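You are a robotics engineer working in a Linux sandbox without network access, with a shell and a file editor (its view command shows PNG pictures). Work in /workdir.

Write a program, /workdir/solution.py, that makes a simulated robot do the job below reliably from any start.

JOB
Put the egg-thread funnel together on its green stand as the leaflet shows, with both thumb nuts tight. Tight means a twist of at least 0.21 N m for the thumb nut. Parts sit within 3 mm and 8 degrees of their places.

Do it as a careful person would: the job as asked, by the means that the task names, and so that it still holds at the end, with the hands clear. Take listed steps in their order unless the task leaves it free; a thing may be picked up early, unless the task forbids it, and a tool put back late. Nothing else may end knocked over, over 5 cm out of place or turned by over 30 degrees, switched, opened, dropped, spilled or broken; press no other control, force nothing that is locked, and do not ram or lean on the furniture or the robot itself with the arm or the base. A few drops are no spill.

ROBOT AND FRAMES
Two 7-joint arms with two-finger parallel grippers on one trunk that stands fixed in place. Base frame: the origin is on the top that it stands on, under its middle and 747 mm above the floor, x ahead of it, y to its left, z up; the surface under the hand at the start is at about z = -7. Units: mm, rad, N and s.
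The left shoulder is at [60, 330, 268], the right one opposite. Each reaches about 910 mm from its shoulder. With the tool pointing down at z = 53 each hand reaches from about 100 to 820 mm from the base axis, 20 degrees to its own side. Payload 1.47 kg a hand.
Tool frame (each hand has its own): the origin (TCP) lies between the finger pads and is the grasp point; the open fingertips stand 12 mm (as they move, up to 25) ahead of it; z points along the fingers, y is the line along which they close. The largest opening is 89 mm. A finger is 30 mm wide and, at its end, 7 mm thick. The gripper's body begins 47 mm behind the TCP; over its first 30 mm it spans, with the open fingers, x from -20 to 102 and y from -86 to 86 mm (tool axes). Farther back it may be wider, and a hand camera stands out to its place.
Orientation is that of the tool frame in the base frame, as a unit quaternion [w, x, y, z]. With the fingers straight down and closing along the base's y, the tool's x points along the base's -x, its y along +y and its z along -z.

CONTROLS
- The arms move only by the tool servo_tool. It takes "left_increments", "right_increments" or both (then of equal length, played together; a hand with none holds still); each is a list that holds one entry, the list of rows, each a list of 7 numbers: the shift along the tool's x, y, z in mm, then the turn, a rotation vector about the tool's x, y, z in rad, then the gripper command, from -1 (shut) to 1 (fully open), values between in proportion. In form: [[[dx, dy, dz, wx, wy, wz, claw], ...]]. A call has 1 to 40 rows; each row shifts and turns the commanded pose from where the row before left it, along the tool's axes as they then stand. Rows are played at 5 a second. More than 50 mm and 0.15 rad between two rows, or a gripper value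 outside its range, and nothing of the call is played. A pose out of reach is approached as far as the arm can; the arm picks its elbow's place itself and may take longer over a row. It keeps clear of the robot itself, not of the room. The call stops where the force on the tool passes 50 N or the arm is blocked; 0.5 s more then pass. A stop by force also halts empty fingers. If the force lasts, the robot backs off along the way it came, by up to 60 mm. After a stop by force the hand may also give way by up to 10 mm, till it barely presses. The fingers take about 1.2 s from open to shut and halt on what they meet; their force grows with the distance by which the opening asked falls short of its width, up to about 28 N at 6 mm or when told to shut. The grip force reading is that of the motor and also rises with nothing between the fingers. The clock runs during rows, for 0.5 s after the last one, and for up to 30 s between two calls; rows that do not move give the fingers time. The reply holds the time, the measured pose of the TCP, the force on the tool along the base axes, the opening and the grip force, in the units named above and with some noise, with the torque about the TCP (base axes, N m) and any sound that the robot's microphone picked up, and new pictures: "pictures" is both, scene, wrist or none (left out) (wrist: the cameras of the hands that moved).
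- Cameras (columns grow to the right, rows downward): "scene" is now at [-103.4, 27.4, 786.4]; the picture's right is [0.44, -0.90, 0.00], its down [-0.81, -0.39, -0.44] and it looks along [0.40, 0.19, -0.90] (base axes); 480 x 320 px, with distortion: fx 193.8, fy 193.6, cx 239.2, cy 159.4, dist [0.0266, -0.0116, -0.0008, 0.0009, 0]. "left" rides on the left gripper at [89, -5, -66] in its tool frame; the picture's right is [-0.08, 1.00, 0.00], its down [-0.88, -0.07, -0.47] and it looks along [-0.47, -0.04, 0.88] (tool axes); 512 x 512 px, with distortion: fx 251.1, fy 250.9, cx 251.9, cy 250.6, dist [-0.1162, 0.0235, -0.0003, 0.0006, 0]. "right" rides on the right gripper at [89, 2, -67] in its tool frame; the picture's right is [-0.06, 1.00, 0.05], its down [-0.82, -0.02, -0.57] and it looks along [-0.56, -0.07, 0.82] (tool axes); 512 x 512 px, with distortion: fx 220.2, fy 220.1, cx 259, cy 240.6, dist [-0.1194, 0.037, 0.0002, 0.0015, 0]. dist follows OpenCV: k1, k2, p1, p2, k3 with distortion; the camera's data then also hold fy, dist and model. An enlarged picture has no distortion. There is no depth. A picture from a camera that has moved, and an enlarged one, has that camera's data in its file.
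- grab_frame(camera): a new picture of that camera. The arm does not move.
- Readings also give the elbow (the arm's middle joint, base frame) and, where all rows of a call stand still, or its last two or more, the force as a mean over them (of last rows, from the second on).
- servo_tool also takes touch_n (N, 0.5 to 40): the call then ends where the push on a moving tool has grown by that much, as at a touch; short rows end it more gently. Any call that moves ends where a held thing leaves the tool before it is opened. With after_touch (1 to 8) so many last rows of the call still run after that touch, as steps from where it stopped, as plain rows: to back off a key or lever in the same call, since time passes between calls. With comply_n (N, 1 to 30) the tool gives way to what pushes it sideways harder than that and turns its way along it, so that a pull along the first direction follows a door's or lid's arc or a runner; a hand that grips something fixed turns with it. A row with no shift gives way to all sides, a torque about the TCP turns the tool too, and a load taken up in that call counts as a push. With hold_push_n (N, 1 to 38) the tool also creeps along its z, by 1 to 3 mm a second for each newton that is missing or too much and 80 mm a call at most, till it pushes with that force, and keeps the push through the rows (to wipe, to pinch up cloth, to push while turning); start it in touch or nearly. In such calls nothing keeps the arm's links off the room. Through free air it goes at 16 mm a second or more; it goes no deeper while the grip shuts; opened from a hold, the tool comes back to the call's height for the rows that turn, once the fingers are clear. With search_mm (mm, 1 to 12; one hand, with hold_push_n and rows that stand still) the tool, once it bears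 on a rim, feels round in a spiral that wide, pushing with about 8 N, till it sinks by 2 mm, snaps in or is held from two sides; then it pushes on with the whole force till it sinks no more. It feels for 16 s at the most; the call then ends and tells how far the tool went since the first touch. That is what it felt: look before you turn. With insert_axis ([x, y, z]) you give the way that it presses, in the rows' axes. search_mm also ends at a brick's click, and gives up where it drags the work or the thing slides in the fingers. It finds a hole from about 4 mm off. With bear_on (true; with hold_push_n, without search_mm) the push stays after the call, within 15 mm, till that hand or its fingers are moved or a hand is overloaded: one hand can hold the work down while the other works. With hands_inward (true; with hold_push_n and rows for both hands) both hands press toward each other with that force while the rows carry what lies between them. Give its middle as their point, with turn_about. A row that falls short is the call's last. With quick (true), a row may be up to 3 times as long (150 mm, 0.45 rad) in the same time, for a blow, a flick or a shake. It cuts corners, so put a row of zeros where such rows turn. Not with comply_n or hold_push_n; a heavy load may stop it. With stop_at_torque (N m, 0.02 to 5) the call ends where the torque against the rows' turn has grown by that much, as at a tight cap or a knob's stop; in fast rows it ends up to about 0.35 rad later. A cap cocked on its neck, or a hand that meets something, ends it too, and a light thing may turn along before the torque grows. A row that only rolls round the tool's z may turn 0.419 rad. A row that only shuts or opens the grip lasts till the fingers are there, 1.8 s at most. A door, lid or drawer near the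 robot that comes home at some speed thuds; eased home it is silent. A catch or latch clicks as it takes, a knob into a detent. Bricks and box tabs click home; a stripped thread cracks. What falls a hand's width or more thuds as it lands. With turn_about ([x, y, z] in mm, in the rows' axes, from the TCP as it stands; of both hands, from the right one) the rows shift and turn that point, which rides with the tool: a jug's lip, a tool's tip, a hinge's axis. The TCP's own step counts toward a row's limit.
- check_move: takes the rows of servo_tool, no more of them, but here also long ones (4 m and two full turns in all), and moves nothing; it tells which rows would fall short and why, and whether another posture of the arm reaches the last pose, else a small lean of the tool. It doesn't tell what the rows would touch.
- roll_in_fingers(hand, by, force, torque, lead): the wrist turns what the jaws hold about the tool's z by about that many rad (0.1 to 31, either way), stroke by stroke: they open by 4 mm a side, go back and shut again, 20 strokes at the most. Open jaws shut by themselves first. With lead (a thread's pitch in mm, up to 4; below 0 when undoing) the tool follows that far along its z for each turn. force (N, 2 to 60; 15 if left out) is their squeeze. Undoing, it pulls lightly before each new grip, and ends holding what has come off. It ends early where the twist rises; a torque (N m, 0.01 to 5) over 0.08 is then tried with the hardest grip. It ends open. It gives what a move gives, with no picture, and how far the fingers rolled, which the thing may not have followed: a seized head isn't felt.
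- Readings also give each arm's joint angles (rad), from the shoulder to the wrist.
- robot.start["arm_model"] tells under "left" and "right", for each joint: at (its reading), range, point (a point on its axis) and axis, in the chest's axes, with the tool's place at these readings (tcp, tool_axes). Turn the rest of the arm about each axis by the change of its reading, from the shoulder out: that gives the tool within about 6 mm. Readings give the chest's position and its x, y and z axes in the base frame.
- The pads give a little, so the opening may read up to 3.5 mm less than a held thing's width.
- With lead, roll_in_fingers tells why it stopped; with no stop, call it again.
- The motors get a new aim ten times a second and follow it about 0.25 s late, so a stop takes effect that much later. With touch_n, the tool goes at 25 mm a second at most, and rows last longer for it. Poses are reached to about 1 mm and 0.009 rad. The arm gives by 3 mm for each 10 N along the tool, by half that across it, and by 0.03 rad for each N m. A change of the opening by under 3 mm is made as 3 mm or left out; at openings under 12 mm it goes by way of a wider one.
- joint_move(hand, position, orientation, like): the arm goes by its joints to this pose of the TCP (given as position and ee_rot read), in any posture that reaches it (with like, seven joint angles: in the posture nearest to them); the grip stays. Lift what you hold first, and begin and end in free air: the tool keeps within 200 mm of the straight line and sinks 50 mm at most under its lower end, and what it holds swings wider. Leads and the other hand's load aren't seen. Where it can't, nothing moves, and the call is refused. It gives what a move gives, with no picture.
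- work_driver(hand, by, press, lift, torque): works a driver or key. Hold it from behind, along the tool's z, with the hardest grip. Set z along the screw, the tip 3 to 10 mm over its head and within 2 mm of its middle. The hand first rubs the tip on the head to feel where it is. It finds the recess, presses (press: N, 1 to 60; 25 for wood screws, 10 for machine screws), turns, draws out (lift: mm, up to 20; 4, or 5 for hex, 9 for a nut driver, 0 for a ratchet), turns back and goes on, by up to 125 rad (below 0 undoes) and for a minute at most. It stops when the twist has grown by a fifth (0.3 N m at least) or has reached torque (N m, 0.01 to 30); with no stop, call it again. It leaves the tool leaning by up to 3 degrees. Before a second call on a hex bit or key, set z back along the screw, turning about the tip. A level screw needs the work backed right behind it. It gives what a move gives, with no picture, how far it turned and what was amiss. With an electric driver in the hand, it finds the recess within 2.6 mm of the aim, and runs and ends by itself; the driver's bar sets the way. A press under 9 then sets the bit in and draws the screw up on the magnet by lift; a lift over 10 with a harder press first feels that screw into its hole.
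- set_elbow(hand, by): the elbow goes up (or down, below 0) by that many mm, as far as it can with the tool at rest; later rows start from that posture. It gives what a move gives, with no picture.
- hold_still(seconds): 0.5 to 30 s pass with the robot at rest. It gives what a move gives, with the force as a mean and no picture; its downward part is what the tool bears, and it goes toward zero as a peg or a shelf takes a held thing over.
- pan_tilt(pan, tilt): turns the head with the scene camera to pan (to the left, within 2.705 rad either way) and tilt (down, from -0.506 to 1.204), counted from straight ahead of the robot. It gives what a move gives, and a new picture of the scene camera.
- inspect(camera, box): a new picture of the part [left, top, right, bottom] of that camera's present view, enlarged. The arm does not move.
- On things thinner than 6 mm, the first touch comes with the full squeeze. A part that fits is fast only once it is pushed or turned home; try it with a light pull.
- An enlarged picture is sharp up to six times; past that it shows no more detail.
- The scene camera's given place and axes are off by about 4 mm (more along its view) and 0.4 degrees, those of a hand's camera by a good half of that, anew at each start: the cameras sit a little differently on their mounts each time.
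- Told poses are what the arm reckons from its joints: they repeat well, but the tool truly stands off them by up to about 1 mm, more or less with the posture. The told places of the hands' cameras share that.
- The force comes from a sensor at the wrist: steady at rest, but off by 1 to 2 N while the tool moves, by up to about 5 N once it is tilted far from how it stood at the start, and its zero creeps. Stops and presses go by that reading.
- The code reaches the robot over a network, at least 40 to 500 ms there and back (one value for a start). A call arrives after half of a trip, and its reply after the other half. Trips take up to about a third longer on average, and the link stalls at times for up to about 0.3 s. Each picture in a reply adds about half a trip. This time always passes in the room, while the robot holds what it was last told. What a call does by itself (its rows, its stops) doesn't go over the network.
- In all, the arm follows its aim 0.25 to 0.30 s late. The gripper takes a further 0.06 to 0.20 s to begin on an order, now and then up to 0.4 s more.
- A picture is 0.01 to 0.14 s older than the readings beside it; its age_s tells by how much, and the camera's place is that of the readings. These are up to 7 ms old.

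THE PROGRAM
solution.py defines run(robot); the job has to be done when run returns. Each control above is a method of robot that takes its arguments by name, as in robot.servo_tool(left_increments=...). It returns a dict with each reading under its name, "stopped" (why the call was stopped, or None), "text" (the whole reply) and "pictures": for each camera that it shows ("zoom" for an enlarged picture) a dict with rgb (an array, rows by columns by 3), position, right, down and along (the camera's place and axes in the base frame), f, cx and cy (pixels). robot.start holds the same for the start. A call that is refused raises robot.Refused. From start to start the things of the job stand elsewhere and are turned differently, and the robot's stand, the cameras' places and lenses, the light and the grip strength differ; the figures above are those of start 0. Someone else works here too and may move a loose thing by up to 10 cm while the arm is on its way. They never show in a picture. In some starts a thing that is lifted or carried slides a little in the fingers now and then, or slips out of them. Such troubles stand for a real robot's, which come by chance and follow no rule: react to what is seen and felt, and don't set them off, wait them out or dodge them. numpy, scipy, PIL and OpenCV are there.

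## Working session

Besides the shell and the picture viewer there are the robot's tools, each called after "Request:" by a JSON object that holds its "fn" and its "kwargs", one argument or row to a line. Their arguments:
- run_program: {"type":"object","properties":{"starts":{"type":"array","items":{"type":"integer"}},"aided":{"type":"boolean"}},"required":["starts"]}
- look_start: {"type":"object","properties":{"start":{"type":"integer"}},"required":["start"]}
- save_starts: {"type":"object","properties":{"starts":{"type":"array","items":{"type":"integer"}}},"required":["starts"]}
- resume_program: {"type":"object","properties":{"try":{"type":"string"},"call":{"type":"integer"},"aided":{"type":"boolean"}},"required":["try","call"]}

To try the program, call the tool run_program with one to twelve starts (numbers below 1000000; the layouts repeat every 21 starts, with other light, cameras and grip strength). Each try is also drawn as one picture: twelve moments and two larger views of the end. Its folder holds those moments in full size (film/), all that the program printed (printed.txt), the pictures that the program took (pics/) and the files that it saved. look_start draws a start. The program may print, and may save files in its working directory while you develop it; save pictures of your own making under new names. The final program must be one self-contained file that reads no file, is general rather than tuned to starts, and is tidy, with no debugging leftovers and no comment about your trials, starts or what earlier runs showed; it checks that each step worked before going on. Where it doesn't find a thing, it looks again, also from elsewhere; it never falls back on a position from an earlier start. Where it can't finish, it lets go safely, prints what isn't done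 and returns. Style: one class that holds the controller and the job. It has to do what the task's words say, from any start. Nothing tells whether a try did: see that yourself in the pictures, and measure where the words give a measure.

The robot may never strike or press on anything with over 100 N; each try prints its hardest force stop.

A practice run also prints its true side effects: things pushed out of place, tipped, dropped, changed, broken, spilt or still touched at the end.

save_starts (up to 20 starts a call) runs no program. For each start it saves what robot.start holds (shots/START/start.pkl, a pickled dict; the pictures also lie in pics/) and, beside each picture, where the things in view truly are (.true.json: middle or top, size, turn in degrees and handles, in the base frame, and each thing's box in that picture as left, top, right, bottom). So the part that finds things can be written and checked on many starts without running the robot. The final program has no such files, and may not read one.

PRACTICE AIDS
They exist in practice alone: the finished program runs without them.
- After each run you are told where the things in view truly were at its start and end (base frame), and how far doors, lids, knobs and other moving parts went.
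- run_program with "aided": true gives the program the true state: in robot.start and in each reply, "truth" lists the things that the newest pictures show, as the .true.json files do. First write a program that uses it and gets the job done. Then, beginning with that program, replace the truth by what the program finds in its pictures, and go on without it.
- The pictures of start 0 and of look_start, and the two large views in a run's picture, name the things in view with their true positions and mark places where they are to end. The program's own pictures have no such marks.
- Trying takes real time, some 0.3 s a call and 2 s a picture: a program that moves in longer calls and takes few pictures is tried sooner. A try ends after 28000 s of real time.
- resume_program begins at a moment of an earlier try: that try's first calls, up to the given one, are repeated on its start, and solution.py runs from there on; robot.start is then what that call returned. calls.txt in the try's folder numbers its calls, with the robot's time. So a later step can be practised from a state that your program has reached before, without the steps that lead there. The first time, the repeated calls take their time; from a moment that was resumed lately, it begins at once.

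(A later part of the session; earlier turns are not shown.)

```bash
cd /workdir && cat src/b_arm.py src/d_sight.py src/e_fit.py
```

```text
# The arms

Chain = namedtuple("Chain", "shoulder first zero limits upper fore hand side bends")
JOINT_WEIGHTS = np.array([1, 1, 0.8, 0.8, 0.5, 0.6, 0.3])
LONGEST_HOP = np.array([1.3, 1.3, 1.3, 1.3, 1.3, 1.3, 1.8])
EASY_BENDS = np.array([(-0.85, 2.15), (-0.5, 2.0), (-0.1, 1.65), (-0.7, 2.55), (-0.2, 2.2)])


def other_hand(hand):
    return HANDS[hand == "left"]


def twist(before, axis, after):
    return np.arctan2(dot(cross(axis, before), after), dot(before, after))


def spin(v, axis, angle):
    return np.cos(angle)[..., None] * v + np.sin(angle)[..., None] * cross(axis, v)


def make_chain(model, chest):
    """An arm's lengths and joint zeros, and how it bends for each distance from shoulder to wrist."""
    points, axes = np.array(model["point"]) + chest, unit(np.array(model["axis"]))
    tool = np.array(model["tool_axes"])
    row = np.vstack([(1, 0, 0), axes, tool[0]])

    def link(along, across, offset):
        return np.array([axes[along], cross(axes[along], axes[across])]) @ offset

    chain = Chain(points[0], axes[0], np.array(model["at"]) - twist(row[:-2], row[1:-1], row[2:]),
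                  np.array(model["range"]), link(2, 3, points[3] - points[0]), link(4, 3, points[4] - points[3]),
                  link(6, 5, np.array(model["tcp"]) + chest - points[4]), np.sign(axes[6] @ tool[2]), None)
    joints = np.zeros((200, 7))
    joints[:, 3] = np.linspace(chain.limits[3, 1], 0.42, 200)
    a, _, wrist, _ = forward(chain, joints)
    out = unit(wrist - chain.shoulder)
    aside = cross(a[4], out)
    return chain._replace(bends=[norm(wrist - chain.shoulder)] + [dot(a[i], v) for i in (3, 5) for v in (out, aside)])


def forward(chain, joints):
    """Joint axes (1 to 7), elbows, wrists and tool poses of these postures."""
    angles = np.atleast_2d(joints) - chain.zero
    a = [np.tile(axis, (len(angles), 1)) for axis in ((1.0, 0.0, 0.0), chain.first)]
    for i in range(7):
        a.append(spin(a[i], a[i + 1], angles[:, i]))
    elbow = chain.shoulder + chain.upper[0] * a[3] + chain.upper[1] * cross(a[3], a[4])
    wrist = elbow + chain.fore[0] * a[5] + chain.fore[1] * cross(a[5], a[4])
    tool = shift(*(wrist + chain.hand[0] * a[7] + chain.hand[1] * cross(a[7], a[6])).T)
    tool[:, :3, :3] = np.stack([a[8], chain.side * cross(a[7], a[8]), chain.side * a[7]], -1)
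    return a, elbow, wrist, tool


def postures(chain, tool):
    """Postures that reach a tool pose, spread over the last joint's range and round the elbow's circle."""
    a7, a8 = chain.side * tool[:3, 2], tool[:3, 0]

    def wrists(last):
        a6 = spin(a8, a7, chain.zero[6] - last)
        reach = tool[:3, 3] - chain.hand[0] * a7 - chain.hand[1] * cross(a7, a6) - chain.shoulder
        out = unit(reach)
        aside = a6 - dot(a6, out)[:, None] * out
        bend = [np.interp(norm(reach), chain.bends[0], part, np.nan, np.nan)[:, None] for part in chain.bends[1:]]
        return a6, out, unit(aside), bend, bend[2][:, 0] * dot(out, a6), bend[3][:, 0] * norm(aside)

    last, swivel = np.linspace(*chain.limits[6], 72), np.linspace(0.05, np.pi - 0.05, 21)
    steady, swaying = wrists(last)[4:]
    misfit = steady[:, None] + swaying[:, None] * np.cos(swivel)
    i, j = np.nonzero(misfit[:-1] * misfit[1:] < 0)
    roots = last[i] + (last[1] - last[0]) * misfit[i, j] / (misfit[i, j] - misfit[i + 1, j])
    direct = np.abs(steady) < np.abs(swaying)
    last, swivel = np.r_[roots, last[direct]], np.r_[swivel[j], np.arccos(-steady[direct] / swaying[direct])]
    a6, out, aside, bend, _, _ = wrists(np.tile(last, 2))
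    aside = spin(aside, out, np.r_[swivel, -swivel])
    a3, a5 = bend[0] * out + bend[1] * aside, bend[2] * out + bend[3] * aside
    a2 = unit(cross(chain.first, a3))
    row = np.concatenate([np.stack(np.broadcast_arrays((1, 0, 0), chain.first, way * a2, a3, cross(out, aside), a5, a6,
                                                       a7, a8), 1) for way in (1, -1)])
    middle = chain.limits.mean(1)
    joints = (twist(row[:, :-2], row[:, 1:-1], row[:, 2:]) + chain.zero - middle + np.pi) % (2 * np.pi) - np.pi + middle
    return joints[np.all((joints > chain.limits[:, 0]) & (joints < chain.limits[:, 1]), 1)]


def strain(chain, joints):
    """How far postures are from the easy ones, which have the elbow up and room in every joint."""
    room = np.minimum(joints - chain.limits[:, 0], chain.limits[:, 1] - joints)
    cramped = np.maximum(0.25 - room, 0) ** 2 @ (20, 20, 20, 100, 20, 20, 20)
    return joints[:, 2] ** 2 + 0.25 * joints[:, 4] ** 2 + cramped + 3 * (joints[:, 5] < 0.1)


def apart(joints, others):
    return norm((joints - others) * JOINT_WEIGHTS)


def unlike(chain, joints, like):
    """How much postures differ from another one, by the elbow's place and the wrist's joints."""
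    moved = norm(forward(chain, joints)[1] - forward(chain, like)[1])
    return moved / 250 + norm((np.atleast_2d(joints) - like) * [0.15, 0.15, 0.15, 0, 0.5, 0.5, 0.5])


def nearest(chain, tool, like):
    """The posture for a tool pose that the arm would come to from a like one, or None."""
    joints = postures(chain, tool)
    cost = unlike(chain, joints, like)
    return joints[cost.argmin()] if np.any(cost < 1.2) else None


def easy_postures(sweep, lean, bend, tilt=0.0, roll=0.0):
    """Postures with the arm in an upright plane and the tool tilted in it from straight down."""
    return np.stack(np.broadcast_arrays(sweep, lean, 0, bend, 0, np.pi - lean - bend + tilt, roll), -1)


def arm_balls(chain, joints):
    """Balls round the column and upper arm, balls round the forearm and wrist, and the tool poses."""
    a, elbow, wrist, tool = forward(chain, joints)
    a2, upper, a4, fore, a6, ahead = (chain.side * axis for axis in a[2:8])
    shoulder, flange = chain.shoulder + 0 * elbow, tool[:, :3, 3] - 150 * ahead
    inner = [(shoulder - drop * UP, 50) for drop in range(0, 280, 35)]
    inner += [(shoulder + 45 * a2, 52), (shoulder + 85 * a2, 50), (shoulder + 85 * a2 + 60 * upper, 48),
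              (shoulder + 50 * a2 + 120 * upper, 48), (shoulder + 180 * upper, 48), (shoulder + 235 * upper, 48),
              (elbow, 50), (elbow - 70 * a4, 48), (elbow + 70 * a4, 48)]
    outer = [(wrist - 270 * fore, 70), (wrist - 200 * fore, 50), (wrist - 140 * fore, 46), (wrist - 80 * fore, 52),
             (wrist + 40 * a6, 42), (wrist - 40 * a6, 42), (wrist, 42),
             (flange - 97 * ahead, 44), (flange - 50 * ahead, 42), (flange - 5 * ahead, 40)]
    inner, outer = (np.stack([np.c_[centre, np.full(len(centre), radius)] for centre, radius in balls], 1)
                    for balls in (inner, outer))
    return inner, outer, tool


def fingertip(opening):
    """How far the fingertips stand ahead of the TCP."""
    return np.sqrt(55 ** 2 - (opening / 2 - 9) ** 2) - 29.9


def finger_balls(opening):
    """Small balls that fill both fingers, with points on their sharp edges, in the tool's frame."""
    rows = [grid(np.linspace(-11.5, 11.5, 5), 3.5, np.linspace(3.5, 38, 7), 3.5),
            grid(np.linspace(-11.5, 11.5, 5), 8.5, np.linspace(17.5, 38, 4), 3.5),
            grid(np.linspace(-15, 15, 7), (0, 7), 0, 0), grid((-15, 15), (0, 7), (5, 10, 15), 0),
            grid((-8, 8), 11, 46, 8), grid((-6, 6), 19, 54, 8), grid((-6, 6), 26, 62, 9)]
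    x, y, back, radius = np.concatenate(rows, 1)
    return np.vstack([np.c_[x, side * (opening / 2 + y), fingertip(opening) - back, radius] for side in (1, -1)])


def palm_balls(opening):
    """Balls round the gripper's knuckles and body, and last its camera, in the tool's frame."""
    knuckle = 48 + 0.3 * opening
    return np.array([(0, y, -58, 14) for y in (-knuckle, knuckle)] + [(0, y, -68, 22) for y in (-34, -12, 12, 34)]
                    + [(0, -26, -95, 32), (0, 26, -95, 32), (0, 0, -130, 44), (-36, 0, -92, 22),
                       (50, 0, -115, 20), (75, 0, -95, 18), (94, 0, -73, 20)], float)


def hand_balls(opening):
    return np.vstack([finger_balls(opening), palm_balls(opening)])


def gripping_balls(opening, width):
    """Balls round a hand that shuts from an opening to a width."""
    return np.vstack([finger_balls(opening), finger_balls(width), palm_balls(opening) + (0, 0, 0, 3)])


# Pictures

def camera_pose(picture):
    pose = shift(*picture["position"])
    pose[:3, :3] = Rotation.from_matrix(np.c_[picture["right"], picture["down"], picture["along"]]).as_matrix()
    return pose


def make_view(camera, picture, robot_balls=None, loads=()):
    """A picture in logarithmic colours, with its camera's data and the robot and its loads as they stood."""
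    rgb = np.asarray(picture["rgb"], np.float32)
    return SimpleNamespace(camera=camera, eye=camera_pose(picture), balls=robot_balls, loads=list(loads),
                           focal=np.array([picture["f"], picture.get("fy", picture["f"])]),
                           middle=np.array([picture["cx"], picture["cy"]]),
                           lens=np.array(picture.get("dist", np.zeros(5)), float), size=np.array(rgb.shape[1::-1]),
                           tone=cv2.GaussianBlur(np.log(rgb + 15), (0, 0), 0.8), hue=None, free=None)


def pixels(view, points):
    """Where points fall in a view; those behind the camera or far to its side fall outside."""
    seen = local(view.eye, points)
    x, y = (seen[..., i] / np.maximum(seen[..., 2], 1e-3) for i in (0, 1))
    k1, k2, p1, p2, _ = view.lens
    square = np.minimum(x * x + y * y, 3.5)
    gain = 1 + k1 * square + k2 * square ** 2 + 2 * p1 * y + 2 * p2 * x
    return np.stack([x * gain + p2 * square, y * gain + p1 * square], -1) * view.focal + view.middle


def in_picture(view, uv, margin=3):
    return np.all((uv > margin) & (uv < view.size - 1 - margin), -1)


def sample(image, uv):
    uv = np.clip(uv, -9, 999).astype(np.float32)
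    return cv2.remap(image, uv[..., 0], uv[..., 1], cv2.INTER_LINEAR, borderMode=cv2.BORDER_REPLICATE)


def behind_balls(eye, points, balls, margin=0.0):
    """Which of the points the balls hide from the eye."""
    centres = balls[:, :3] - eye
    along = unit(points - eye) @ centres.T
    return np.any((along > 0) & (along < norm(points - eye)[:, None])
                  & (dot(centres, centres) - along ** 2 < (balls[:, 3] + margin) ** 2), 1)


def sight_lines(view, step):
    """Directions through the middles of a view's blocks of step x step pixels."""
    v, u = np.meshgrid(*(np.arange((step - 1) / 2, n, step) for n in view.size[::-1]), indexing="ij")
    matrix = np.array([[view.focal[0], 0, view.middle[0]], [0, view.focal[1], view.middle[1]], [0, 0, 1]])
    flat = cv2.undistortPoints(np.stack([u, v], -1).reshape(-1, 1, 2), matrix, view.lens).reshape(u.shape + (2,))
    return unit(np.dstack([flat, np.ones(u.shape)])) @ view.eye[:3, :3].T


# Finding things by colour

def read_colours(view, table):
    """Gives a view its hues, counted from the table's, and marks the pixels that the robot leaves free."""
    lines, eye = sight_lines(view, 4), view.eye[:3, 3]
    free = ~behind_balls(eye, eye + 3000 * lines.reshape(-1, 3), view.balls, 2).reshape(lines.shape[:2])
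    ground = local(table, eye + lines * ((table[2, 3] - eye[2]) / np.minimum(lines[..., 2:], -1e-3)))
    view.hue = view.tone @ np.float32([[1 / 3, 1, -0.5], [1 / 3, 0, 1], [1 / 3, -1, -0.5]])
    blocks = cv2.resize(view.hue, free.shape[::-1], interpolation=cv2.INTER_AREA)
    top = blocks[free & (distance(TABLE.shape, ground) < 1)]
    view.free = cv2.resize(np.float32(free * (len(top) > 200)), view.size, interpolation=cv2.INTER_NEAREST)
    if len(top) > 200:
        usual = np.median(top[top[:, 1] <= np.median(top[:, 1])], 0)
        for _ in range(5):
            usual = np.average(top, 0, np.exp(-np.sum(((top - usual) / (0.4, 0.15, 0.08)) ** 2, 1)) + 1e-9)
        view.hue -= np.float32(usual)


def cover(views, shape, pose):
    """Takes the pixels that a known solid fills out of the search."""
    for view in views:
        for band in shape:
            uv = pixels(view, placed(pose, skin([band._replace(hole=False)], 20)))
            if in_picture(view, uv, -50).any():
                outline = cv2.convexHull(np.int32(np.clip(uv, -5000, 5000).round()))
                cv2.polylines(cv2.fillConvexPoly(view.free, outline, 0), [outline], True, 0, 2)


def colour_layer(colour, views, points):
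    """How much of a colour the views show at a sheet of points, on average."""
    total, weight = np.zeros((2,) + points.shape[:2], np.float32)
    low, high = np.float32(COLOURS[colour])
    for view in views:
        excess = (view.hue - np.clip(view.hue, low, high)) / np.float32([0.25, 0.1, 0.05])
        uv = pixels(view, points)
        share = sample(view.free, uv) * in_picture(view, uv)
        total += share * sample(np.exp(-dot(excess, excess)), uv)
        weight += share
    return (total + 0.02) / (weight + 0.1)


def footprint(shape, rest, grain, count=70):
    """Points on top of a resting shape, close to its outline, and as many just outside it."""
    cell, shape = grain / 3, [band for band in shape if band.drawn]
    corners = placed(rest, skin(shape, grain))
    low, high = corners.min(0) - [2 * grain, 2 * grain, 0], corners.max(0) + [2 * grain, 2 * grain, 0]
    axes = [np.linspace(a, b, int((b - a) / cell) + 2) for a, b in zip(low, high)]
    points = np.stack(np.meshgrid(*axes, indexing="ij"), -1)
    solid = distance(shape, local(rest, points), holes=True) < cell / 4
    covered, top = solid.any(2), np.max(solid * (points[..., 2] - low[2]), 2) + low[2]
    outline = ndimage.binary_fill_holes(covered)
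    nearest = ndimage.distance_transform_edt(~covered, return_indices=True)[1]
    points = np.dstack([points[:, :, 0, :2], top[tuple(nearest)]])
    depth, away = ndimage.distance_transform_edt(outline), ndimage.distance_transform_edt(~outline)
    pick = np.random.default_rng(0).choice
    return pick(points[covered & (depth <= 5)], count), pick(points[(away > 1) & (away <= 5)], count)


def search(kind, rest, views, area, reach, count):
    """The likeliest poses of a resting thing by its colour in all views, within reach along an area's x and y."""
    cell = kind.grain / 3
    points = np.vstack(footprint(kind.shape, rest, kind.grain))
    signs = np.repeat([2, -2], len(points) // 2) / len(points)
    heights = np.round(points[:, 2] / kind.grain) * kind.grain
    radius = norm(points[:, :2]).max()
    pad = int(radius / cell) + 2
    rows, columns = (2 * np.array(reach) / cell).astype(int) + 1
    corner = area @ shift(-reach[0], -reach[1])
    x, y = np.meshgrid(cell * np.arange(-pad, rows + pad), cell * np.arange(-pad, columns + pad), indexing="ij")
    layers = {z: colour_layer(kind.colour, views, placed(corner, np.dstack([x, y, 0 * x + z]))) for z in set(heights)}
    best, best_yaw = np.full((rows, columns), -1, np.float32), np.zeros((rows, columns))
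    for yaw in np.arange(0, 2 * np.pi, kind.grain / radius):
        score = np.zeros((rows, columns), np.float32)
        offsets = np.round(placed(turn(z=yaw), points)[:, :2] / cell).astype(int) + pad
        for (i, j), z, sign in zip(offsets, heights, signs):
            score += np.float32(sign) * layers[z][i:i + rows, j:j + columns]
        best_yaw[score > best] = yaw
        best = np.maximum(best, score)
    peaks = np.argwhere((best == ndimage.maximum_filter(best, 7)) & (best > 0.1))
    peaks = sorted(map(tuple, peaks), key=lambda peak: -best[peak])[:count]
    return [(best[i, j], corner @ shift(cell * i, cell * j) @ turn(z=best_yaw[i, j]) @ rest) for i, j in peaks]


# Fitting things to edges

# How far a thing is likely to be off along and about three axes
RESTING = np.array([6, 6, 0.3, 1e-4, 1e-4, 0.15])
LEVEL = np.array([6, 6, 3, 1e-4, 1e-4, 0.15])
LOOSE = np.array([6, 6, 3, 0.1, 0.1, 0.15])
TIPPING = np.array([6, 6, 1, 0.1, 0.1, 0.15])
STANDING = np.array([2, 2, 0.5, 1e-4, 1e-4, 0.006])
SEATED = np.array([1, 1, 3, 0.02, 0.02, 0.01])
HELD = np.array([3, 0.7, 2, 0.015, 0.05, 0.03])


def hidden(shape, points, eye):
    """Which of the points a shape hides from the eye."""
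    way = eye - points + 1e-9
    ends = (np.array(bounds(shape))[:, None] - points) / way
    first, last = np.maximum(ends.min(0).max(1), 0.7 / norm(way)), np.minimum(ends.max(0).min(1), 1)
    crossed = first < last
    if crossed.any():
        along = first[crossed, None] + (last - first)[crossed, None] * np.linspace(0, 1, 32) ** 1.5
        probes = points[crossed, None] + along[..., None] * way[crossed, None]
        crossed[crossed] = np.any(distance(shape, probes, holes=True) < -0.3, 1)
    return crossed


def in_the_open(points, eye, scene):
    """Which of the points none of the (shape, pose) pairs hides from the eye."""
    keep = np.full(len(points), True)
    for shape, pose in scene:
        if keep.any():
            keep[keep] = ~hidden(shape, local(pose, points[keep]), local(pose, eye))
    return keep


def edges(shape, eye, step, pixel):
    """Points on those edges of a shape that face the eye, and their tangents."""
    found = []
    for band in shape:
        height, axis = band.z1 - band.z0, eye[:2] - (band.x, band.y)
        foot, normal = rim(band, step)
        rise, tangent = band.flare * normal + height * UP, cross(UP, normal)
        wall_seen = (dot(normal - UP * band.flare / height, eye - foot) > 0) != band.hole
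        distinct = (np.abs(dot(rise, unit(cross(tangent, eye - foot)))) > 3 * pixel) & ("o" not in band.drawn)
        for end, points, face_seen in (("0", foot, eye[2] < band.z0), ("1", foot + rise, eye[2] > band.z1)):
            keep = (end in band.drawn) & ((wall_seen != face_seen) | wall_seen & (distinct | band.hole))
            found.append((points[keep], tangent[keep]))
        lean = (band.corner + band.flare * (eye[2] - band.z0) / height) / norm(axis)
        if "s" in band.drawn and band.length == 2 * band.corner and not band.hole and abs(lean) < 1:
            share = np.linspace(0, 1, 2 * max(2, int(height / step)) + 1)[1::2, None]
            for angle in np.arctan2(axis[1], axis[0]) + np.array([1, -1]) * np.arccos(lean):
                normal = np.array([np.cos(angle), np.sin(angle), 0])
                rise = band.flare * normal + height * UP
                found.append(((band.x, band.y, band.z0) + band.corner * normal + share * rise, unit(rise) + 0 * share))
    return [np.concatenate(part) for part in zip(*found)]


def visible_edges(view, thing, scene):
    """Points and tangents of the edges of a thing that neither it, the robot nor the (shape, pose) pairs hide."""
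    shape, eye = thing.kind.shape, view.eye[:3, 3]
    pixel = norm(eye - middle(thing)) / view.focal[0]
    step = max(np.ptp(bounds(shape), axis=0).max() / 70, 2.5 * pixel)
    points, tangents = edges(shape, local(thing.pose, eye), step, pixel)
    points, tangents = placed(thing.pose, points), tangents @ thing.pose[:3, :3].T
    keep = in_picture(view, pixels(view, points), 5) & ~behind_balls(eye, points, view.balls, 1)
    keep[keep] = in_the_open(points[keep], eye, [(shape, thing.pose)] + view.loads + scene)
    return points[keep], tangents[keep]


def steps_across(view, points, tangents, spread):
    """For each edge point: pixels across its edge per mm, and offsets and strengths of nearby steps in colour."""
    uv = pixels(view, points)
    along = unit(pixels(view, points + 0.1 * tangents) - uv)
    across = along[:, ::-1] * (1, -1)
    slope = np.stack([dot(pixels(view, points + 0.1 * axis) - uv, across) / 0.1 for axis in np.eye(3)], -1)
    width = max(spread * np.median(norm(slope)), 0.9)
    offsets = np.arange(-int(5 * width) - 4, int(5 * width) + 5) / 2
    line = uv[:, None] + offsets[:, None] * across[:, None]
    before, profile, after = (sample(view.tone, line + side * along[:, None]) for side in (-1.2, 0, 1.2))
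    profile = (before + profile + after) / 3
    change = norm(profile[:, 2:] - profile[:, :-2])
    a, b, c = change[:, :-2], change[:, 1:-1], change[:, 2:]
    strength = np.where((b > a) & (b >= c), np.maximum(b - 0.5 * norm(after - before)[:, 2:-2], 0), 0)
    offsets = offsets[2:-2] + 0.25 * (a - c) / np.minimum(a - 2 * b + c, -1e-9)
    best = np.argsort(-strength, 1)[:, :4]
    return slope, np.take_along_axis(offsets, best, 1), np.take_along_axis(strength, best, 1), width


def twists(points, slope, centre, axes):
    """Pixels that edge points move for shifts along and turns about axes through a centre."""
    return np.c_[slope @ axes, cross(points - centre, slope) @ axes]


def fit(things, views, scene, slack, spreads, axes=np.eye(3), mount_slack=1e-6):
    """Moves things, within their slack along and about the axes, till their edges lie on those in the views.

    Each spread is one round's reach in mm. Sets each thing's support, the share of its edges that were
    found, and returns by how much the hand cameras seem to sit off their assumed places.
    """
    count = len(things) + len(HANDS)
    stiffness = np.r_[np.resize(slack, 6 * len(things)), np.resize(mount_slack, 12)] ** -2.0
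    total, errors = np.zeros(6 * count), {hand: shift() for hand in HANDS}
    for spread in spreads:
        terms = []
        for i, thing in enumerate(things):
            others = scene + [(other.kind.shape, other.pose) for other in things if other is not thing]
            for view in views:
                points, tangents = visible_edges(view, thing, others) if in_sight(view, thing) else ((), ())
                if len(points) > 3:
                    slope, *steps = steps_across(view, points, tangents, spread)
                    columns = np.r_[6 * i + np.arange(6), 6 * (len(things) + HANDS.index(view.camera)) + np.arange(6)]
                    terms.append((i, columns, *steps, np.c_[twists(points, slope, middle(thing), axes),
                                                            -twists(points, slope, view.eye[:3, 3], view.eye[:3, :3])]))
        change = np.zeros(6 * count)
        for _ in range(4):
            matrix, pull, found = np.diag(stiffness), -stiffness * (total + change), np.zeros((2, len(things)))
            for i, columns, offsets, strengths, width, moves in terms:
                misses = offsets - (moves @ change[columns])[:, None]
                weights = strengths ** 2 / (strengths ** 2 + 0.05 ** 2) * np.exp(-0.5 * (misses / width) ** 2)
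                best = np.arange(len(misses)), np.argmax(weights * np.sqrt(strengths), 1)
                weighted = moves.T * weights[best] * 0.3 / (width ** 2 + 1)
                matrix[np.ix_(columns, columns)] += weighted @ moves
                pull[columns] += weighted @ misses[best]
                found[:, i] += weights[best].sum(), len(misses)
            change += np.linalg.solve(matrix, pull)
        total += change
        for thing, step, matched, shown in zip(things, change.reshape(-1, 6), *found):
            centre = middle(thing)
            thing.pose = shift(*centre + axes @ step[:3]) @ turn(*axes @ step[3:]) @ shift(*-centre) @ thing.pose
            thing.support, thing.shown = matched / (shown + 5), shown
        for hand, step in zip(HANDS, change.reshape(-1, 6)[len(things):]):
            errors[hand] = errors[hand] @ shift(*step[:3]) @ turn(*step[3:])
            for view in views:
                view.eye = view.eye @ shift(*step[:3]) @ turn(*step[3:]) if view.camera == hand else view.eye
    return errors


def evidence(thing):
    """How much the edges that were found, less those that weren't, speak for a fitted thing."""
    return (thing.support - 0.3) * thing.shown


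def best_fit(kind, poses, views, scene, slack, axes=np.eye(3), enough=0.55):
    """The thing that fits the views best from one of these poses, unless the first has support enough."""
    things = [make_thing(kind, pose) for pose in poses]
    for thing in things:
        if things[0].support < enough:
            fit([thing], views, scene, slack, np.array([0.35, 0.2, 0.1, 0.05]) * kind.grain, axes)
    return max(things, key=lambda thing: max(evidence(thing), 0) + thing.support)


def in_sight(view, thing):
    """Whether a view may show a thing, and not from too flat an angle."""
    size, way = norm(np.ptp(bounds(thing.kind.shape), axis=0)) / 2, view.eye[:3, 3] - middle(thing)
    near = in_picture(view, pixels(view, middle(thing)), -size * view.focal[0] / norm(way))
    return near and (norm(way) < 350 or unit(way)[2] > 0.6)
```

```bash
cd /workdir && cat src/f_motion.py src/g_find.py
```

```text
class FunnelAssembler:
    """Drives the robot through the job. A step that goes wrong raises RuntimeError and is tried again."""

    def __init__(self, robot):
        self.robot = robot
        self.readings = dict(robot.start)
        self.random = np.random.default_rng(0)
        self.arms = {hand: self.make_arm(hand) for hand in HANDS}
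        self.table = shift(300, 0, 0)
        self.things, self.lost = [], []
        self.surveyed = self.stand_in_doubt = False
        self.attempt, self.failures = None, []

    def make_arm(self, hand):
        tool = self.tool(hand)
        chain = make_chain(self.readings["arm_model"][hand], np.array(self.readings["chest position"]))
        camera = make_view(hand, self.readings["pictures"][hand])
        return SimpleNamespace(chain=chain, aim=tool, claw=1.0, load=None, grip=None, sure=False, way_out=None,
                               parks=None, park_balls=None, trail=[],
                               camera=camera, mount=inverse(tool) @ camera.eye, mount_error=shift())

    # Readings and plain moves

    def call(self, control, **arguments):
        reply = getattr(self.robot, control)(**arguments)
        self.readings.update(reply)
        return reply

    def tool(self, hand):
        pose = shift(*self.readings[hand + "_position"])
        pose[:3, :3] = Rotation.from_quat(np.roll(self.readings[hand + "_ee_rot"], -1)).as_matrix()
        return pose

    def joints(self, hand):
        return np.array(self.readings[hand + "_joint angles"])

    def opening(self, hand):
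        return self.readings[hand + "_grip_width"]

    def rows(self, hand, goal, step):
        """Rows that lead in a straight line from the commanded pose to the goal."""
        arm = self.arms[hand]
        change = inverse(arm.aim) @ goal
        offset, angle = change[:3, 3], turn_vector(change)
        count = int(np.clip(np.ceil(max(norm(offset) / step, norm(angle) / 0.14)), 1, 40))
        return [[*(offset @ turn(*angle * k / count)[:3, :3] / count).tolist(), *(angle / count).tolist(), arm.claw]
                for k in range(count)]

    def slide(self, hand, goal, step=20.0, **limit):
        """Moves the tool straight to the goal. Tells whether it got there rather than stopping at a force's limit."""
        reply = self.call("servo_tool", **{hand + "_increments": [self.rows(hand, goal, step)]}, **limit)
        tool, why = self.tool(hand), reply["stopped"]
        error, turned = (tool - goal)[:3, 3], norm(turn_vector(inverse(goal) @ tool))
        self.arms[hand].aim = tool if why or norm(error) > 4 or turned > 0.05 else shift(*0.3 * error) @ goal
        if why and "changed by as much" not in why and "torque grew" not in why:
            raise RuntimeError(f"the {hand} hand was stopped: {why}")
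        if norm(error) > 4 and not why:
            raise RuntimeError(f"the {hand} hand fell short")
        return not why

    def move_joints(self, hand, pose, joints):
        arm, orientation = self.arms[hand], np.roll(Rotation.from_matrix(pose[:3, :3]).as_quat(), 1)
        reply = self.call("joint_move", hand=hand, position=pose[:3, 3].tolist(), orientation=orientation.tolist(),
                          like=joints.tolist())
        arm.aim = self.tool(hand) if reply["stopped"] else pose
        if reply["stopped"]:
            raise RuntimeError(f"the {hand} arm was stopped: {reply['stopped']}")
        if unlike(arm.chain, self.joints(hand), joints)[0] > 0.5:
            raise RuntimeError(f"the {hand} arm took another posture")

    def set_opening(self, hand, width):
        arm = self.arms[hand]
        arm.claw = float(np.clip(width / 44.4 - 1, -1, 1))
        self.call("servo_tool", **{hand + "_increments": [[[0.0] * 6 + [arm.claw]]]})

    # Keeping clear

    def solids(self, *but):
        """Everything that a hand may meet but the arms, as (shape, pose) pairs."""
        level = self.table[2, 3] if self.surveyed else 0.0
        fixed = [(MAST, shift()), (WALLS, self.table), (GROUND, shift(z=level))]
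        fixed += [(ARM_FOOT, shift(*arm.chain.shoulder[:2])) for arm in self.arms.values()]
        held = [arm.load for arm in self.arms.values()]
        return fixed + [(thing.kind.shape, thing.pose) for thing in self.things
                        if not any(thing is other for other in (*but, *held))]

    def body(self, hand, joints=None):
        """Balls round a whole arm and its hand."""
        inner, outer, tool = arm_balls(self.arms[hand].chain, self.joints(hand) if joints is None else joints)
        tool = self.tool(hand) if joints is None else tool[0]
        return np.vstack([inner[0], outer[0], carried(tool, hand_balls(self.opening(hand)))])

    def gaps(self, hand, joints, balls, solids, other):
        """The clearance of each posture, with these balls on the tool and the other arm's balls where given."""
        inner, outer, tool = arm_balls(self.arms[hand].chain, joints)
        far = np.concatenate([outer, carried(tool, balls)], 1)
        moving = np.concatenate([inner[:, 8:], far], 1)
        gaps = [clearance(moving, solids), ball_clearance(moving, other),
                ball_clearance(far[:, 10:], inner[:, :13]) + 5, ball_clearance(outer[:, 3:], inner[:, :13]) - 8]
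        if not self.surveyed:
            gaps.append(np.min(far[..., 2] - far[..., 3], 1) - TALLEST)
        return np.min(gaps, 0)

    def tool_balls(self, hand):
        """Balls round a hand as it is and round what it holds."""
        arm = self.arms[hand]
        balls = [finger_balls(self.opening(hand))[::3], palm_balls(self.opening(hand))]
        if arm.load:
            balls.append(carried(arm.grip, as_balls(arm.load.kind)))
        return np.vstack(balls)

    def route(self, hand, goal, margin):
        """Postures that lead from the arm's present one to the goal through free air, or None.

        Trees of ways grow from both ends, first toward likely stops and then at random, till they meet.
        """
        chain, ends = self.arms[hand].chain, np.array([self.joints(hand), goal])
        room = self.tool_balls(hand), self.solids(), self.body(other_hand(hand))
        end_gaps = self.gaps(hand, ends, *room)

        def advance(a, b):
            path = np.linspace(a, b, int(apart(a, b) / 0.04) + 2)
            need = np.minimum((end_gaps + 50 * apart(path[:, None], ends)).min(1) - 2, margin)
            free = self.gaps(hand, path, *room) >= need
            return b if free.all() else path[np.argmin(free) * 2 // 3]

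        def grow(tree, target):
            way = min(tree, key=lambda way: apart(way[-1], target))
            tree.append(way + [advance(way[-1], target)])
            return tree[-1]

        def shortened(way):
            dense = way[:1] + [joints for a, b in zip(way, way[1:]) for joints in np.linspace(a, b, 4)[1:]]
            kept = [0]
            while kept[-1] < len(dense) - 1:
                kept.append(next(k for k in range(len(dense) - 1, 0, -1)
                                 if k == kept[-1] + 1 or advance(dense[kept[-1]], dense[k]) is dense[k]))
            return [dense[k] for k in kept]

        lifted = [nearest(chain, shift(z=rise) @ forward(chain, end)[3][0], end)
                  for rise in (50, 110, 180, 260) for end in ends]
        sweep, form, roll = grid(np.arange(-2.4, 1.7, 0.4), range(len(EASY_BENDS)), ends[:, 6])
        easy = easy_postures(sweep, *EASY_BENDS[form].T, 0, roll)
        targets = [goal] + [joints for joints in lifted if joints is not None]
        distances = apart(easy[:, None], ends)
        targets += list(easy[np.argsort(distances @ [[1, 1, 3], [1, 3, 1]], 0)[:6].ravel()])
        targets += self.arms[hand].trail
        targets += list(np.clip(self.random.normal(np.tile(ends, (70, 1)), 0.6), *(0.95 * chain.limits.T)))
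        trees = [[ends[0]]], [[ends[1]]]
        for target, side in product(targets, (1, -1)):
            first = grow(trees[::side][0], target)
            second = grow(trees[::side][1], first[-1])
            if first[-1] is second[-1]:
                way = (first + second[-2::-1])[::side]
                return shortened(shortened(way[::-1])[::-1])[1:]
        return None

    def hop(self, hand, joints, refusals=2):
        """Takes an arm straight to a posture by its joints, in halves where that is a long way or is refused."""
        arm, start = self.arms[hand], self.joints(hand)
        tools = forward(arm.chain, np.linspace(start, joints, 8))[3]
        turning, heights = norm(turn_vector(inverse(tools[:-1]) @ tools[1:])).sum(), tools[:, 2, 3]
        if np.all(np.abs(joints - start) < LONGEST_HOP) and turning < 2.2 and heights.min() > heights[::7].min() - 35:
            try:
                return self.move_joints(hand, tools[-1], joints)
            except self.robot.Refused:
                refusals -= 1
        if refusals < 0:
            raise RuntimeError(f"the {hand} arm refuses its way")
        self.hop(hand, (start + joints) / 2, refusals)
        self.hop(hand, joints, refusals)

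    def travel(self, hand, goal, may_clear=False):
        """Takes an arm to a posture through free air, if allowed after sending the other arm out of its way."""
        arm, stops = self.arms[hand], self.route(hand, goal, 25) or self.route(hand, goal, 10)
        if not stops and may_clear:
            self.travel(other_hand(hand), self.arms[other_hand(hand)].parks[0])
            return self.travel(hand, goal)
        if not stops:
            raise RuntimeError(f"no free way for the {hand} arm")
        for joints in stops:
            arm.trail = [self.joints(hand)] + arm.trail[:7]
            self.hop(hand, joints)

    def choose_parks(self):
        """Gives each arm postures of rest, first those that are turned as far to its own side as there is room."""
        sweep, form = grid(np.arange(-2.4, 0.5, 0.2), range(3))
        choices = easy_postures(sweep, *EASY_BENDS[form].T)
        for hand, arm in self.arms.items():
            gaps = self.gaps(hand, choices, palm_balls(89), self.solids(), MAST_BALLS)
            order = np.argsort(3 * np.abs(sweep + 1.6) + form - np.minimum(gaps, 45))
            arm.parks = choices[order[:max(np.sum(gaps > 30), 1)]]
            inner, outer, tool = arm_balls(arm.chain, arm.parks)
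            arm.park_balls = np.concatenate([inner, outer, carried(tool, palm_balls(89))], 1)

    def park_gaps(self, hand, joints):
        """How far each park of the other arm is from this one in all of these postures."""
        inner, outer, tool = arm_balls(self.arms[hand].chain, joints)
        busy = np.concatenate([inner, outer, carried(tool, palm_balls(60))], 1)
        return ball_clearance(self.arms[other_hand(hand)].park_balls, busy.reshape(-1, 4))

    def park(self, hand, gaps=0.0):
        """Sends an arm to the best of its parks, given their gaps from the other arm's work."""
        arm = self.arms[hand]
        there = unlike(arm.chain, arm.parks, self.joints(hand)) < 0.3
        merit = np.minimum(gaps, 80) + 4 * np.minimum(gaps, 30) - 0.5 * np.arange(len(arm.parks))
        if not there[np.argmax(merit + 20 * there)]:
            self.travel(hand, arm.parks[np.argmax(merit)], may_clear=True)

    # Looking

    def view(self, camera, picture):
        balls = [self.body(hand)[:-2 if hand == camera else None] for hand in HANDS]
        loads = [(arm.load.kind.shape, self.tool(hand) @ arm.grip) for hand, arm in self.arms.items() if arm.load]
        view = make_view(camera, picture, np.vstack(balls + [MAST_BALLS]), loads)
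        if camera in HANDS:
            view.eye = view.eye @ self.arms[camera].mount_error
        return view

    def look(self, hand, thing=None):
        """A view from a hand's camera, enlarged round a thing if one is given and it is small in the picture."""
        arm = self.arms[hand]
        if thing:
            arm.camera.eye = self.tool(hand) @ arm.mount
            uv = pixels(arm.camera, placed(thing.pose, skin(thing.kind.shape, 10)))
            side = max(1.8 * np.ptp(uv, axis=0).max(), 90)
            if side < 300:
                corner = np.clip((uv.min(0) + uv.max(0) - side) / 2, 0, arm.camera.size - side)
                reply = self.call("inspect", camera=hand, box=np.r_[corner, corner + side].astype(int).tolist())
                return self.view(hand, reply["pictures"]["zoom"])
        return self.view(hand, self.call("grab_frame", camera=hand)["pictures"][hand])

    def find_table(self):
        pictures = [self.call("pan_tilt", pan=pan, tilt=1.1)["pictures"]["scene"] for pan in (-0.6, 0.6)]
        views = [self.view("scene", picture) for picture in pictures]
        for view in views:
            read_colours(view, self.table)
        found = search(TABLE, FLAT, views, shift(325), (225, 500), 1)
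        if not found:
            raise RuntimeError("the table wasn't found")
        self.table = found[0][1] @ turn(z=np.pi * (found[0][1][0, 0] < 0))

    def outlooks(self, hand, spots):
        """Random postures high over the table, their cameras' places, and which of the spots each would show."""
        arm, other = self.arms[hand], self.body(other_hand(hand))
        spans = (-2.4, 1.7), (-1.1, 0.3), (1.3, 2.6), (-0.6, 0.6), (-2.8, 2.8)
        joints = easy_postures(*(self.random.uniform(*span, 900) for span in spans))
        joints = joints[self.gaps(hand, joints, self.tool_balls(hand), self.solids(), other) > 30]
        inner, outer, tools = arm_balls(arm.chain, joints)
        eyes, shows = tools @ arm.mount, []
        for eye, balls in zip(eyes, np.concatenate([inner, outer], 1)):
            (x, y, z), way = local(eye, spots).T, eye[:3, 3] - spots
            shown = (np.abs(x) < 0.8 * z) & (np.abs(y + 0.3 * z) < 0.5 * z) & (norm(way) < 600)
            shown &= unit(way)[:, 2] > 0.72
            shown[shown] = ~behind_balls(eye[:3, 3], spots[shown], np.vstack([balls, other[:27], MAST_BALLS]), 8)
            shown[shown] = in_the_open(spots[shown], eye[:3, 3], self.screens())
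            shows.append(shown)
        return joints, eyes[:, :3, 3], np.array(shows)

    def tour(self, spots, thing=None):
        """Views from above, so chosen that the spots show from two sides, and enlarged round a thing if given."""
        worth, views = np.full(len(spots), 3.0), []
        for hand in HANDS:
            wanted = (spots[:, 1] > 0) | (hand == "right")
            if wanted @ worth <= 27:
                continue
            self.park(other_hand(hand))
            joints, eyes, shows = self.outlooks(hand, spots)
            shows &= wanted
            while (shows @ worth).max() > 27:
                best = np.argmax(shows @ worth / (3 + apart(joints, self.joints(hand))))
                seen = shows[best].copy()
                shows[norm(eyes - eyes[best]) < 120] &= ~seen
                with suppress(RuntimeError):
                    self.travel(hand, joints[best])
                    views.append(self.look(hand, thing))
                    worth[seen] //= 3
        return views

    def survey(self, area, radius):
        """Views of the part of the table that is within reach and in an area."""
        x, y = grid(np.linspace(-390, 390, 27), np.linspace(-625, 625, 43))
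        spots = placed(self.table, np.c_[x, y, 0 * x + 8])
        reach = np.min([norm((spots - arm.chain.shoulder)[:, :2]) for arm in self.arms.values()], 0)
        spots = spots[(reach < 680) & (reach > 65) & (norm(local(area, spots)) < radius)]
        for _ in range(7):
            spots[clearance(np.pad(spots, ((0, 0), (0, 1)))[:, None], self.screens()) < 0, 2] += 10
        return self.tour(spots)


    # Finding the things

    def of_kind(self, kind):
        return [thing for thing in self.things if thing.kind is kind]

    def screens(self, *but):
        """Everything that may hide something from a camera but what the views themselves know of."""
        return self.solids(*but)[3:]

    def guesses(self, kind, views, area, reach, count):
        """Scores and rough poses for a kind of thing, by its colour.

        The plate rest is guessed from what hides it, and a spout may also hang anywhere on the rack's edge.
        """
        if kind is REST:
            under = [shift(z=area[2, 3] - thing.pose[2, 3]) @ thing.pose
                     for thing in self.of_kind(PLATE) + self.of_kind(GASKET)]
            return [(0.5, shift(*np.mean(under, 0)[:3, 3] - pose[:3, 3]) @ pose @ turn(z=yaw) @ shift(x))
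                    for pose in under for yaw, x in zip(*grid(np.linspace(-0.3, 0.3, 5), (-12, 0, 12)))]
        edge, outward = rim(RACK.shape[0], 7)
        hooks = shift(*(edge + 5.7 * outward).T) @ turn(z=np.arctan2(outward[:, 1], outward[:, 0])) @ HANGING
        return ([guess for rest in kind.rests for guess in search(kind, rest, views, area, reach, count)]
                + [(0.42, rack.pose @ hook) for rack in self.of_kind(RACK) for hook in hooks if kind is SPOUT])

    def candidates(self, kind, views, guesses, slack):
        """A rating and a thing, fitted to the views, for each guess that doesn't end inside the table."""
        scene, rated = self.screens(), []
        for score, pose in guesses:
            thing = make_thing(kind, pose)
            fit([thing], views, scene, slack, np.array([0.5, 0.25, 0.1]) * kind.grain)
            if not self.surveyed or lowest(thing) > self.table[2, 3] - 3.5:
                rated.append((score + 2 * thing.support, thing))
        return rated

    def adopt(self, candidates, count):
        """Adds so many of the best candidates to the known things, but none that is inside another. Returns them."""
        found = []
        for rating, thing in sorted(candidates, key=lambda pair: -pair[0]):
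            core = np.r_[middle(thing) + 2 * UP, 2].reshape(1, 1, 4)
            spine = np.array([(band.x, band.y, (band.z0 + band.z1) / 2, 2) for band in thing.kind.shape])
            alike = [(other.kind.shape, other.pose) for other in self.of_kind(thing.kind)]
            if (len(found) < count and rating > 1 and clearance(core, self.screens(*self.seated())) > 0
                    and clearance(carried(thing.pose, np.vstack([spine, as_balls(thing.kind)])), alike) > -2.5):
                found.append(thing)
                self.things.append(thing)
        return found

    def missing(self, kind):
        return sum(entry is kind for entry in INVENTORY) - len(self.of_kind(kind))

    def prepare(self, views, known):
        """Readies views for a search by colour that leaves the known solids out."""
        for view in views:
            read_colours(view, self.table)
        for shape, pose in known:
            cover(views, shape, pose)

    def identify(self, kinds, views, area, reach=WHOLE_TABLE):
        """Adds to the known things those of these kinds that are missing and that the views show in an area."""
        self.prepare(views, self.screens())
        for kind in filter(self.missing, kinds):
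            guesses = self.guesses(kind, views, area, reach, 4 * self.missing(kind))
            candidates = self.candidates(kind, views, guesses, LOOSE if kind is LEAFLET else LEVEL)
            for thing in self.adopt(candidates, self.missing(kind)):
                cover(views, kind.shape, thing.pose)

    def calibrate(self, views, slack):
        """Finds how the cameras sit on the hands from the things in many views."""
        things = [thing for thing in self.things if thing.kind not in (LEAFLET, REST, SPOUT)]
        errors = fit(things, views, self.screens(*things), slack, (2.5, 1.5, 0.8), mount_slack=np.repeat((2.5, 0.004), 3))
        for hand, arm in self.arms.items():
            arm.mount_error = arm.mount_error @ errors[hand]

    def settle(self, thing, limit=np.inf):
        """Lays a thing on the table in the way of resting that it is nearest to, if it is no farther off than a limit."""
        thing.pose = levelled(thing.kind, thing.pose)
        rest = min(thing.kind.rests, key=lambda rest: norm((self.table @ rest - thing.pose)[2] * (50, 50, 50, 1)))
        pose = thing.pose @ turn(*cross(rest[2, :3], thing.pose[2, :3]))
        pose[2, 3] = rest[2, 3] + self.table[2, 3]
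        if np.abs(placed(pose - thing.pose, skin(thing.kind.shape, 20))[:, 2]).max() < limit:
            thing.pose = pose

    def feel_table(self):
        """Takes the table's level by touching it with the fingertips."""
        for spot in self.free_spots():
            hand = HANDS[int(spot[1, 3] < 0)]
            tool = shift(*spot[:3, 3]) @ turn(y=np.pi) @ shift(z=-fingertip(self.opening(hand)))
            found = self.stance(hand, shift(z=np.linspace(0, HOVER, 4)) @ tool, self.solids())
            if found:
                self.go_to(Move(hand, tool, FLAT, None, None, *found))
                self.arms[hand].way_out = self.arms[hand].aim
                self.slide(hand, shift(z=8) @ tool)
                if not self.slide(hand, shift(z=-8) @ tool, 1.5, touch_n=2):
                    self.table[2, 3] += (self.tool(hand) - tool)[2, 3]
                return self.withdraw(hand)

    def close_ups(self, thing):
        """Views of a thing from close above, by each hand in three turns."""
        views = []
        for hand, yaw in product(HANDS, (-2.1, 0, 2.1)):
            tool = shift(*thing.pose[:3, 3] + 185 * UP) @ turn(z=yaw) @ turn(y=np.pi)
            found = self.stance(hand, np.array([tool, tool]), self.solids())
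            with suppress(RuntimeError):
                if found:
                    self.go_to(Move(hand, tool, FLAT, None, None, *found))
                    views.append(self.look(hand))
        return views

    def take_stock(self):
        """Looks the table over for the things, twice if some don't show, and measures where they are."""
        self.things, self.surveyed, views = [], False, []
        for hand in HANDS:
            self.slide(hand, shift(z=max(345 - self.tool(hand)[2, 3], 0)) @ self.tool(hand), 40)
            self.set_opening(hand, 30)
        self.find_table()
        self.choose_parks()
        self.table[2, 3] = -5
        for _ in range(2):
            if len(self.things) < len(INVENTORY):
                views += self.survey(self.table, 1000)
                self.identify((LEAFLET, STAND, GASKET, FUNNEL, PLATE, RACK, PAN, SIEVE, LID), views, self.table)
                if len(self.things) < 5:
                    raise RuntimeError("too few things were found")
                self.calibrate(views, LEVEL)
                on_table = [thing for thing in self.things if thing.kind.rests[-1] is FLAT]
                self.table[2, 3] = np.median([thing.pose[2, 3] for thing in on_table])
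                self.identify((REST, NUT, SPOUT), views, self.table)
        self.surveyed = True
        self.feel_table()
        for thing in self.things:
            if thing.kind is not LEAFLET:
                self.settle(thing)
        self.calibrate(views + [view for stand in self.of_kind(STAND) for view in self.close_ups(stand)], RESTING)
        return True

    def levels(self, place, radius):
        """Heights over the table of the tops round a place, on which something may have come to lie."""
        rims = [local(place, placed(pose, skin([band], 50)))
                for shape, pose in self.screens() for band in shape if not band.hole]
        return np.array([rim[:, 2].max() for rim in rims if norm(rim[:, :2]).min() < radius and rim[:, 2].max() < 200])

    def leads(self, kind, place, radius, last=()):
        """Places round a place where a thing may be, on the table, on other things or as it last was, the best first."""
        views, reach = self.survey(place, radius), np.minimum(0.85 * radius, WHOLE_TABLE)
        self.prepare(views, self.screens())
        candidates = self.candidates(kind, views, self.guesses(kind, views, place, reach, 8), LEVEL)
        self.prepare(views, [(thing.kind.shape, thing.pose) for thing in self.of_kind(LEAFLET) + self.of_kind(kind)])
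        levels = np.unique(np.round(self.levels(place, radius) / kind.grain)) * kind.grain
        raised = [guess for level, rest in product(levels, kind.rests[:3])
                  for guess in search(kind, rest, views, shift(z=level) @ place, reach, 6)
                  if abs(clearance(carried(guess[1], as_balls(kind)), self.solids())) < kind.grain]
        raised = sorted(raised, key=lambda guess: -guess[0])[:20] + [(0.5, pose) for pose in last]
        candidates += self.candidates(kind, views, raised, LOOSE)
        return [thing for rating, thing in sorted(candidates, key=lambda pair: -pair[0]) if rating > 0.75]

    def find_again(self, kind, pose=None):
        """Looks for a thing round where it was last and then all over, and checks the leads in enlarged views."""
        places = [] if pose is None else [(shift(*pose[:2, 3], self.table[2, 3]), 210, [pose])]
        for place in places + [(self.table, 1000)]:
            leads = self.leads(kind, *place)
            for _ in range(5):
                if leads:
                    near = [norm(middle(lead) - middle(leads[0])) < 25 for lead in leads]
                    spots = self.random.choice(placed(leads[0].pose, skin(kind.shape, 12)), 70)
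                    views = self.tour(spots + 2 * UP, leads[0])
                    thing = best_fit(kind, [lead.pose for lead in compress(leads, near)], views, self.screens(), LOOSE)
                    if kind is NUT:
                        starts = [thing.pose] + tumbles(thing, self.table[2, 3])
                        thing = best_fit(kind, starts, views, self.screens(), LOOSE, enough=1)
                    rating = min(thing.support / (0.42 if is_round(kind) else 0.52), evidence(thing) / 30)
                    if self.adopt([(rating, thing)], 1):
                        return self.settle(thing, 3.5)
                    leads = list(compress(leads, np.logical_not(near)))
        print(f"The {kind.name} wasn't found.")

    def seated(self):
        return [thing for thing in self.things if thing.seated]

    def move_assembly(self, host, pose):
        """Gives the stand or a part on it a new pose, and takes the seated parts along."""
        change = pose @ inverse(host.pose)
        for thing in self.seated():
            thing.pose = change @ thing.pose
        host.pose = pose

    def find_assembly(self):
        """Looks for the stand round where it was."""
        stand, known = self.of_kind(STAND)[0], self.things
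        views = self.survey(stand.pose, 250)
        self.things = [thing for thing in known if not thing.seated and thing is not stand]
        self.identify([STAND], views, stand.pose, (140, 140))
        found, self.things, self.stand_in_doubt = self.of_kind(STAND), known, False
        for seen in found:
            self.settle(seen)
            reversed_ends = dot(seen.pose[:3, 0], stand.pose[:3, 0]) < 0
            self.move_assembly(stand, seen.pose @ turn(z=np.pi * reversed_ends))
```

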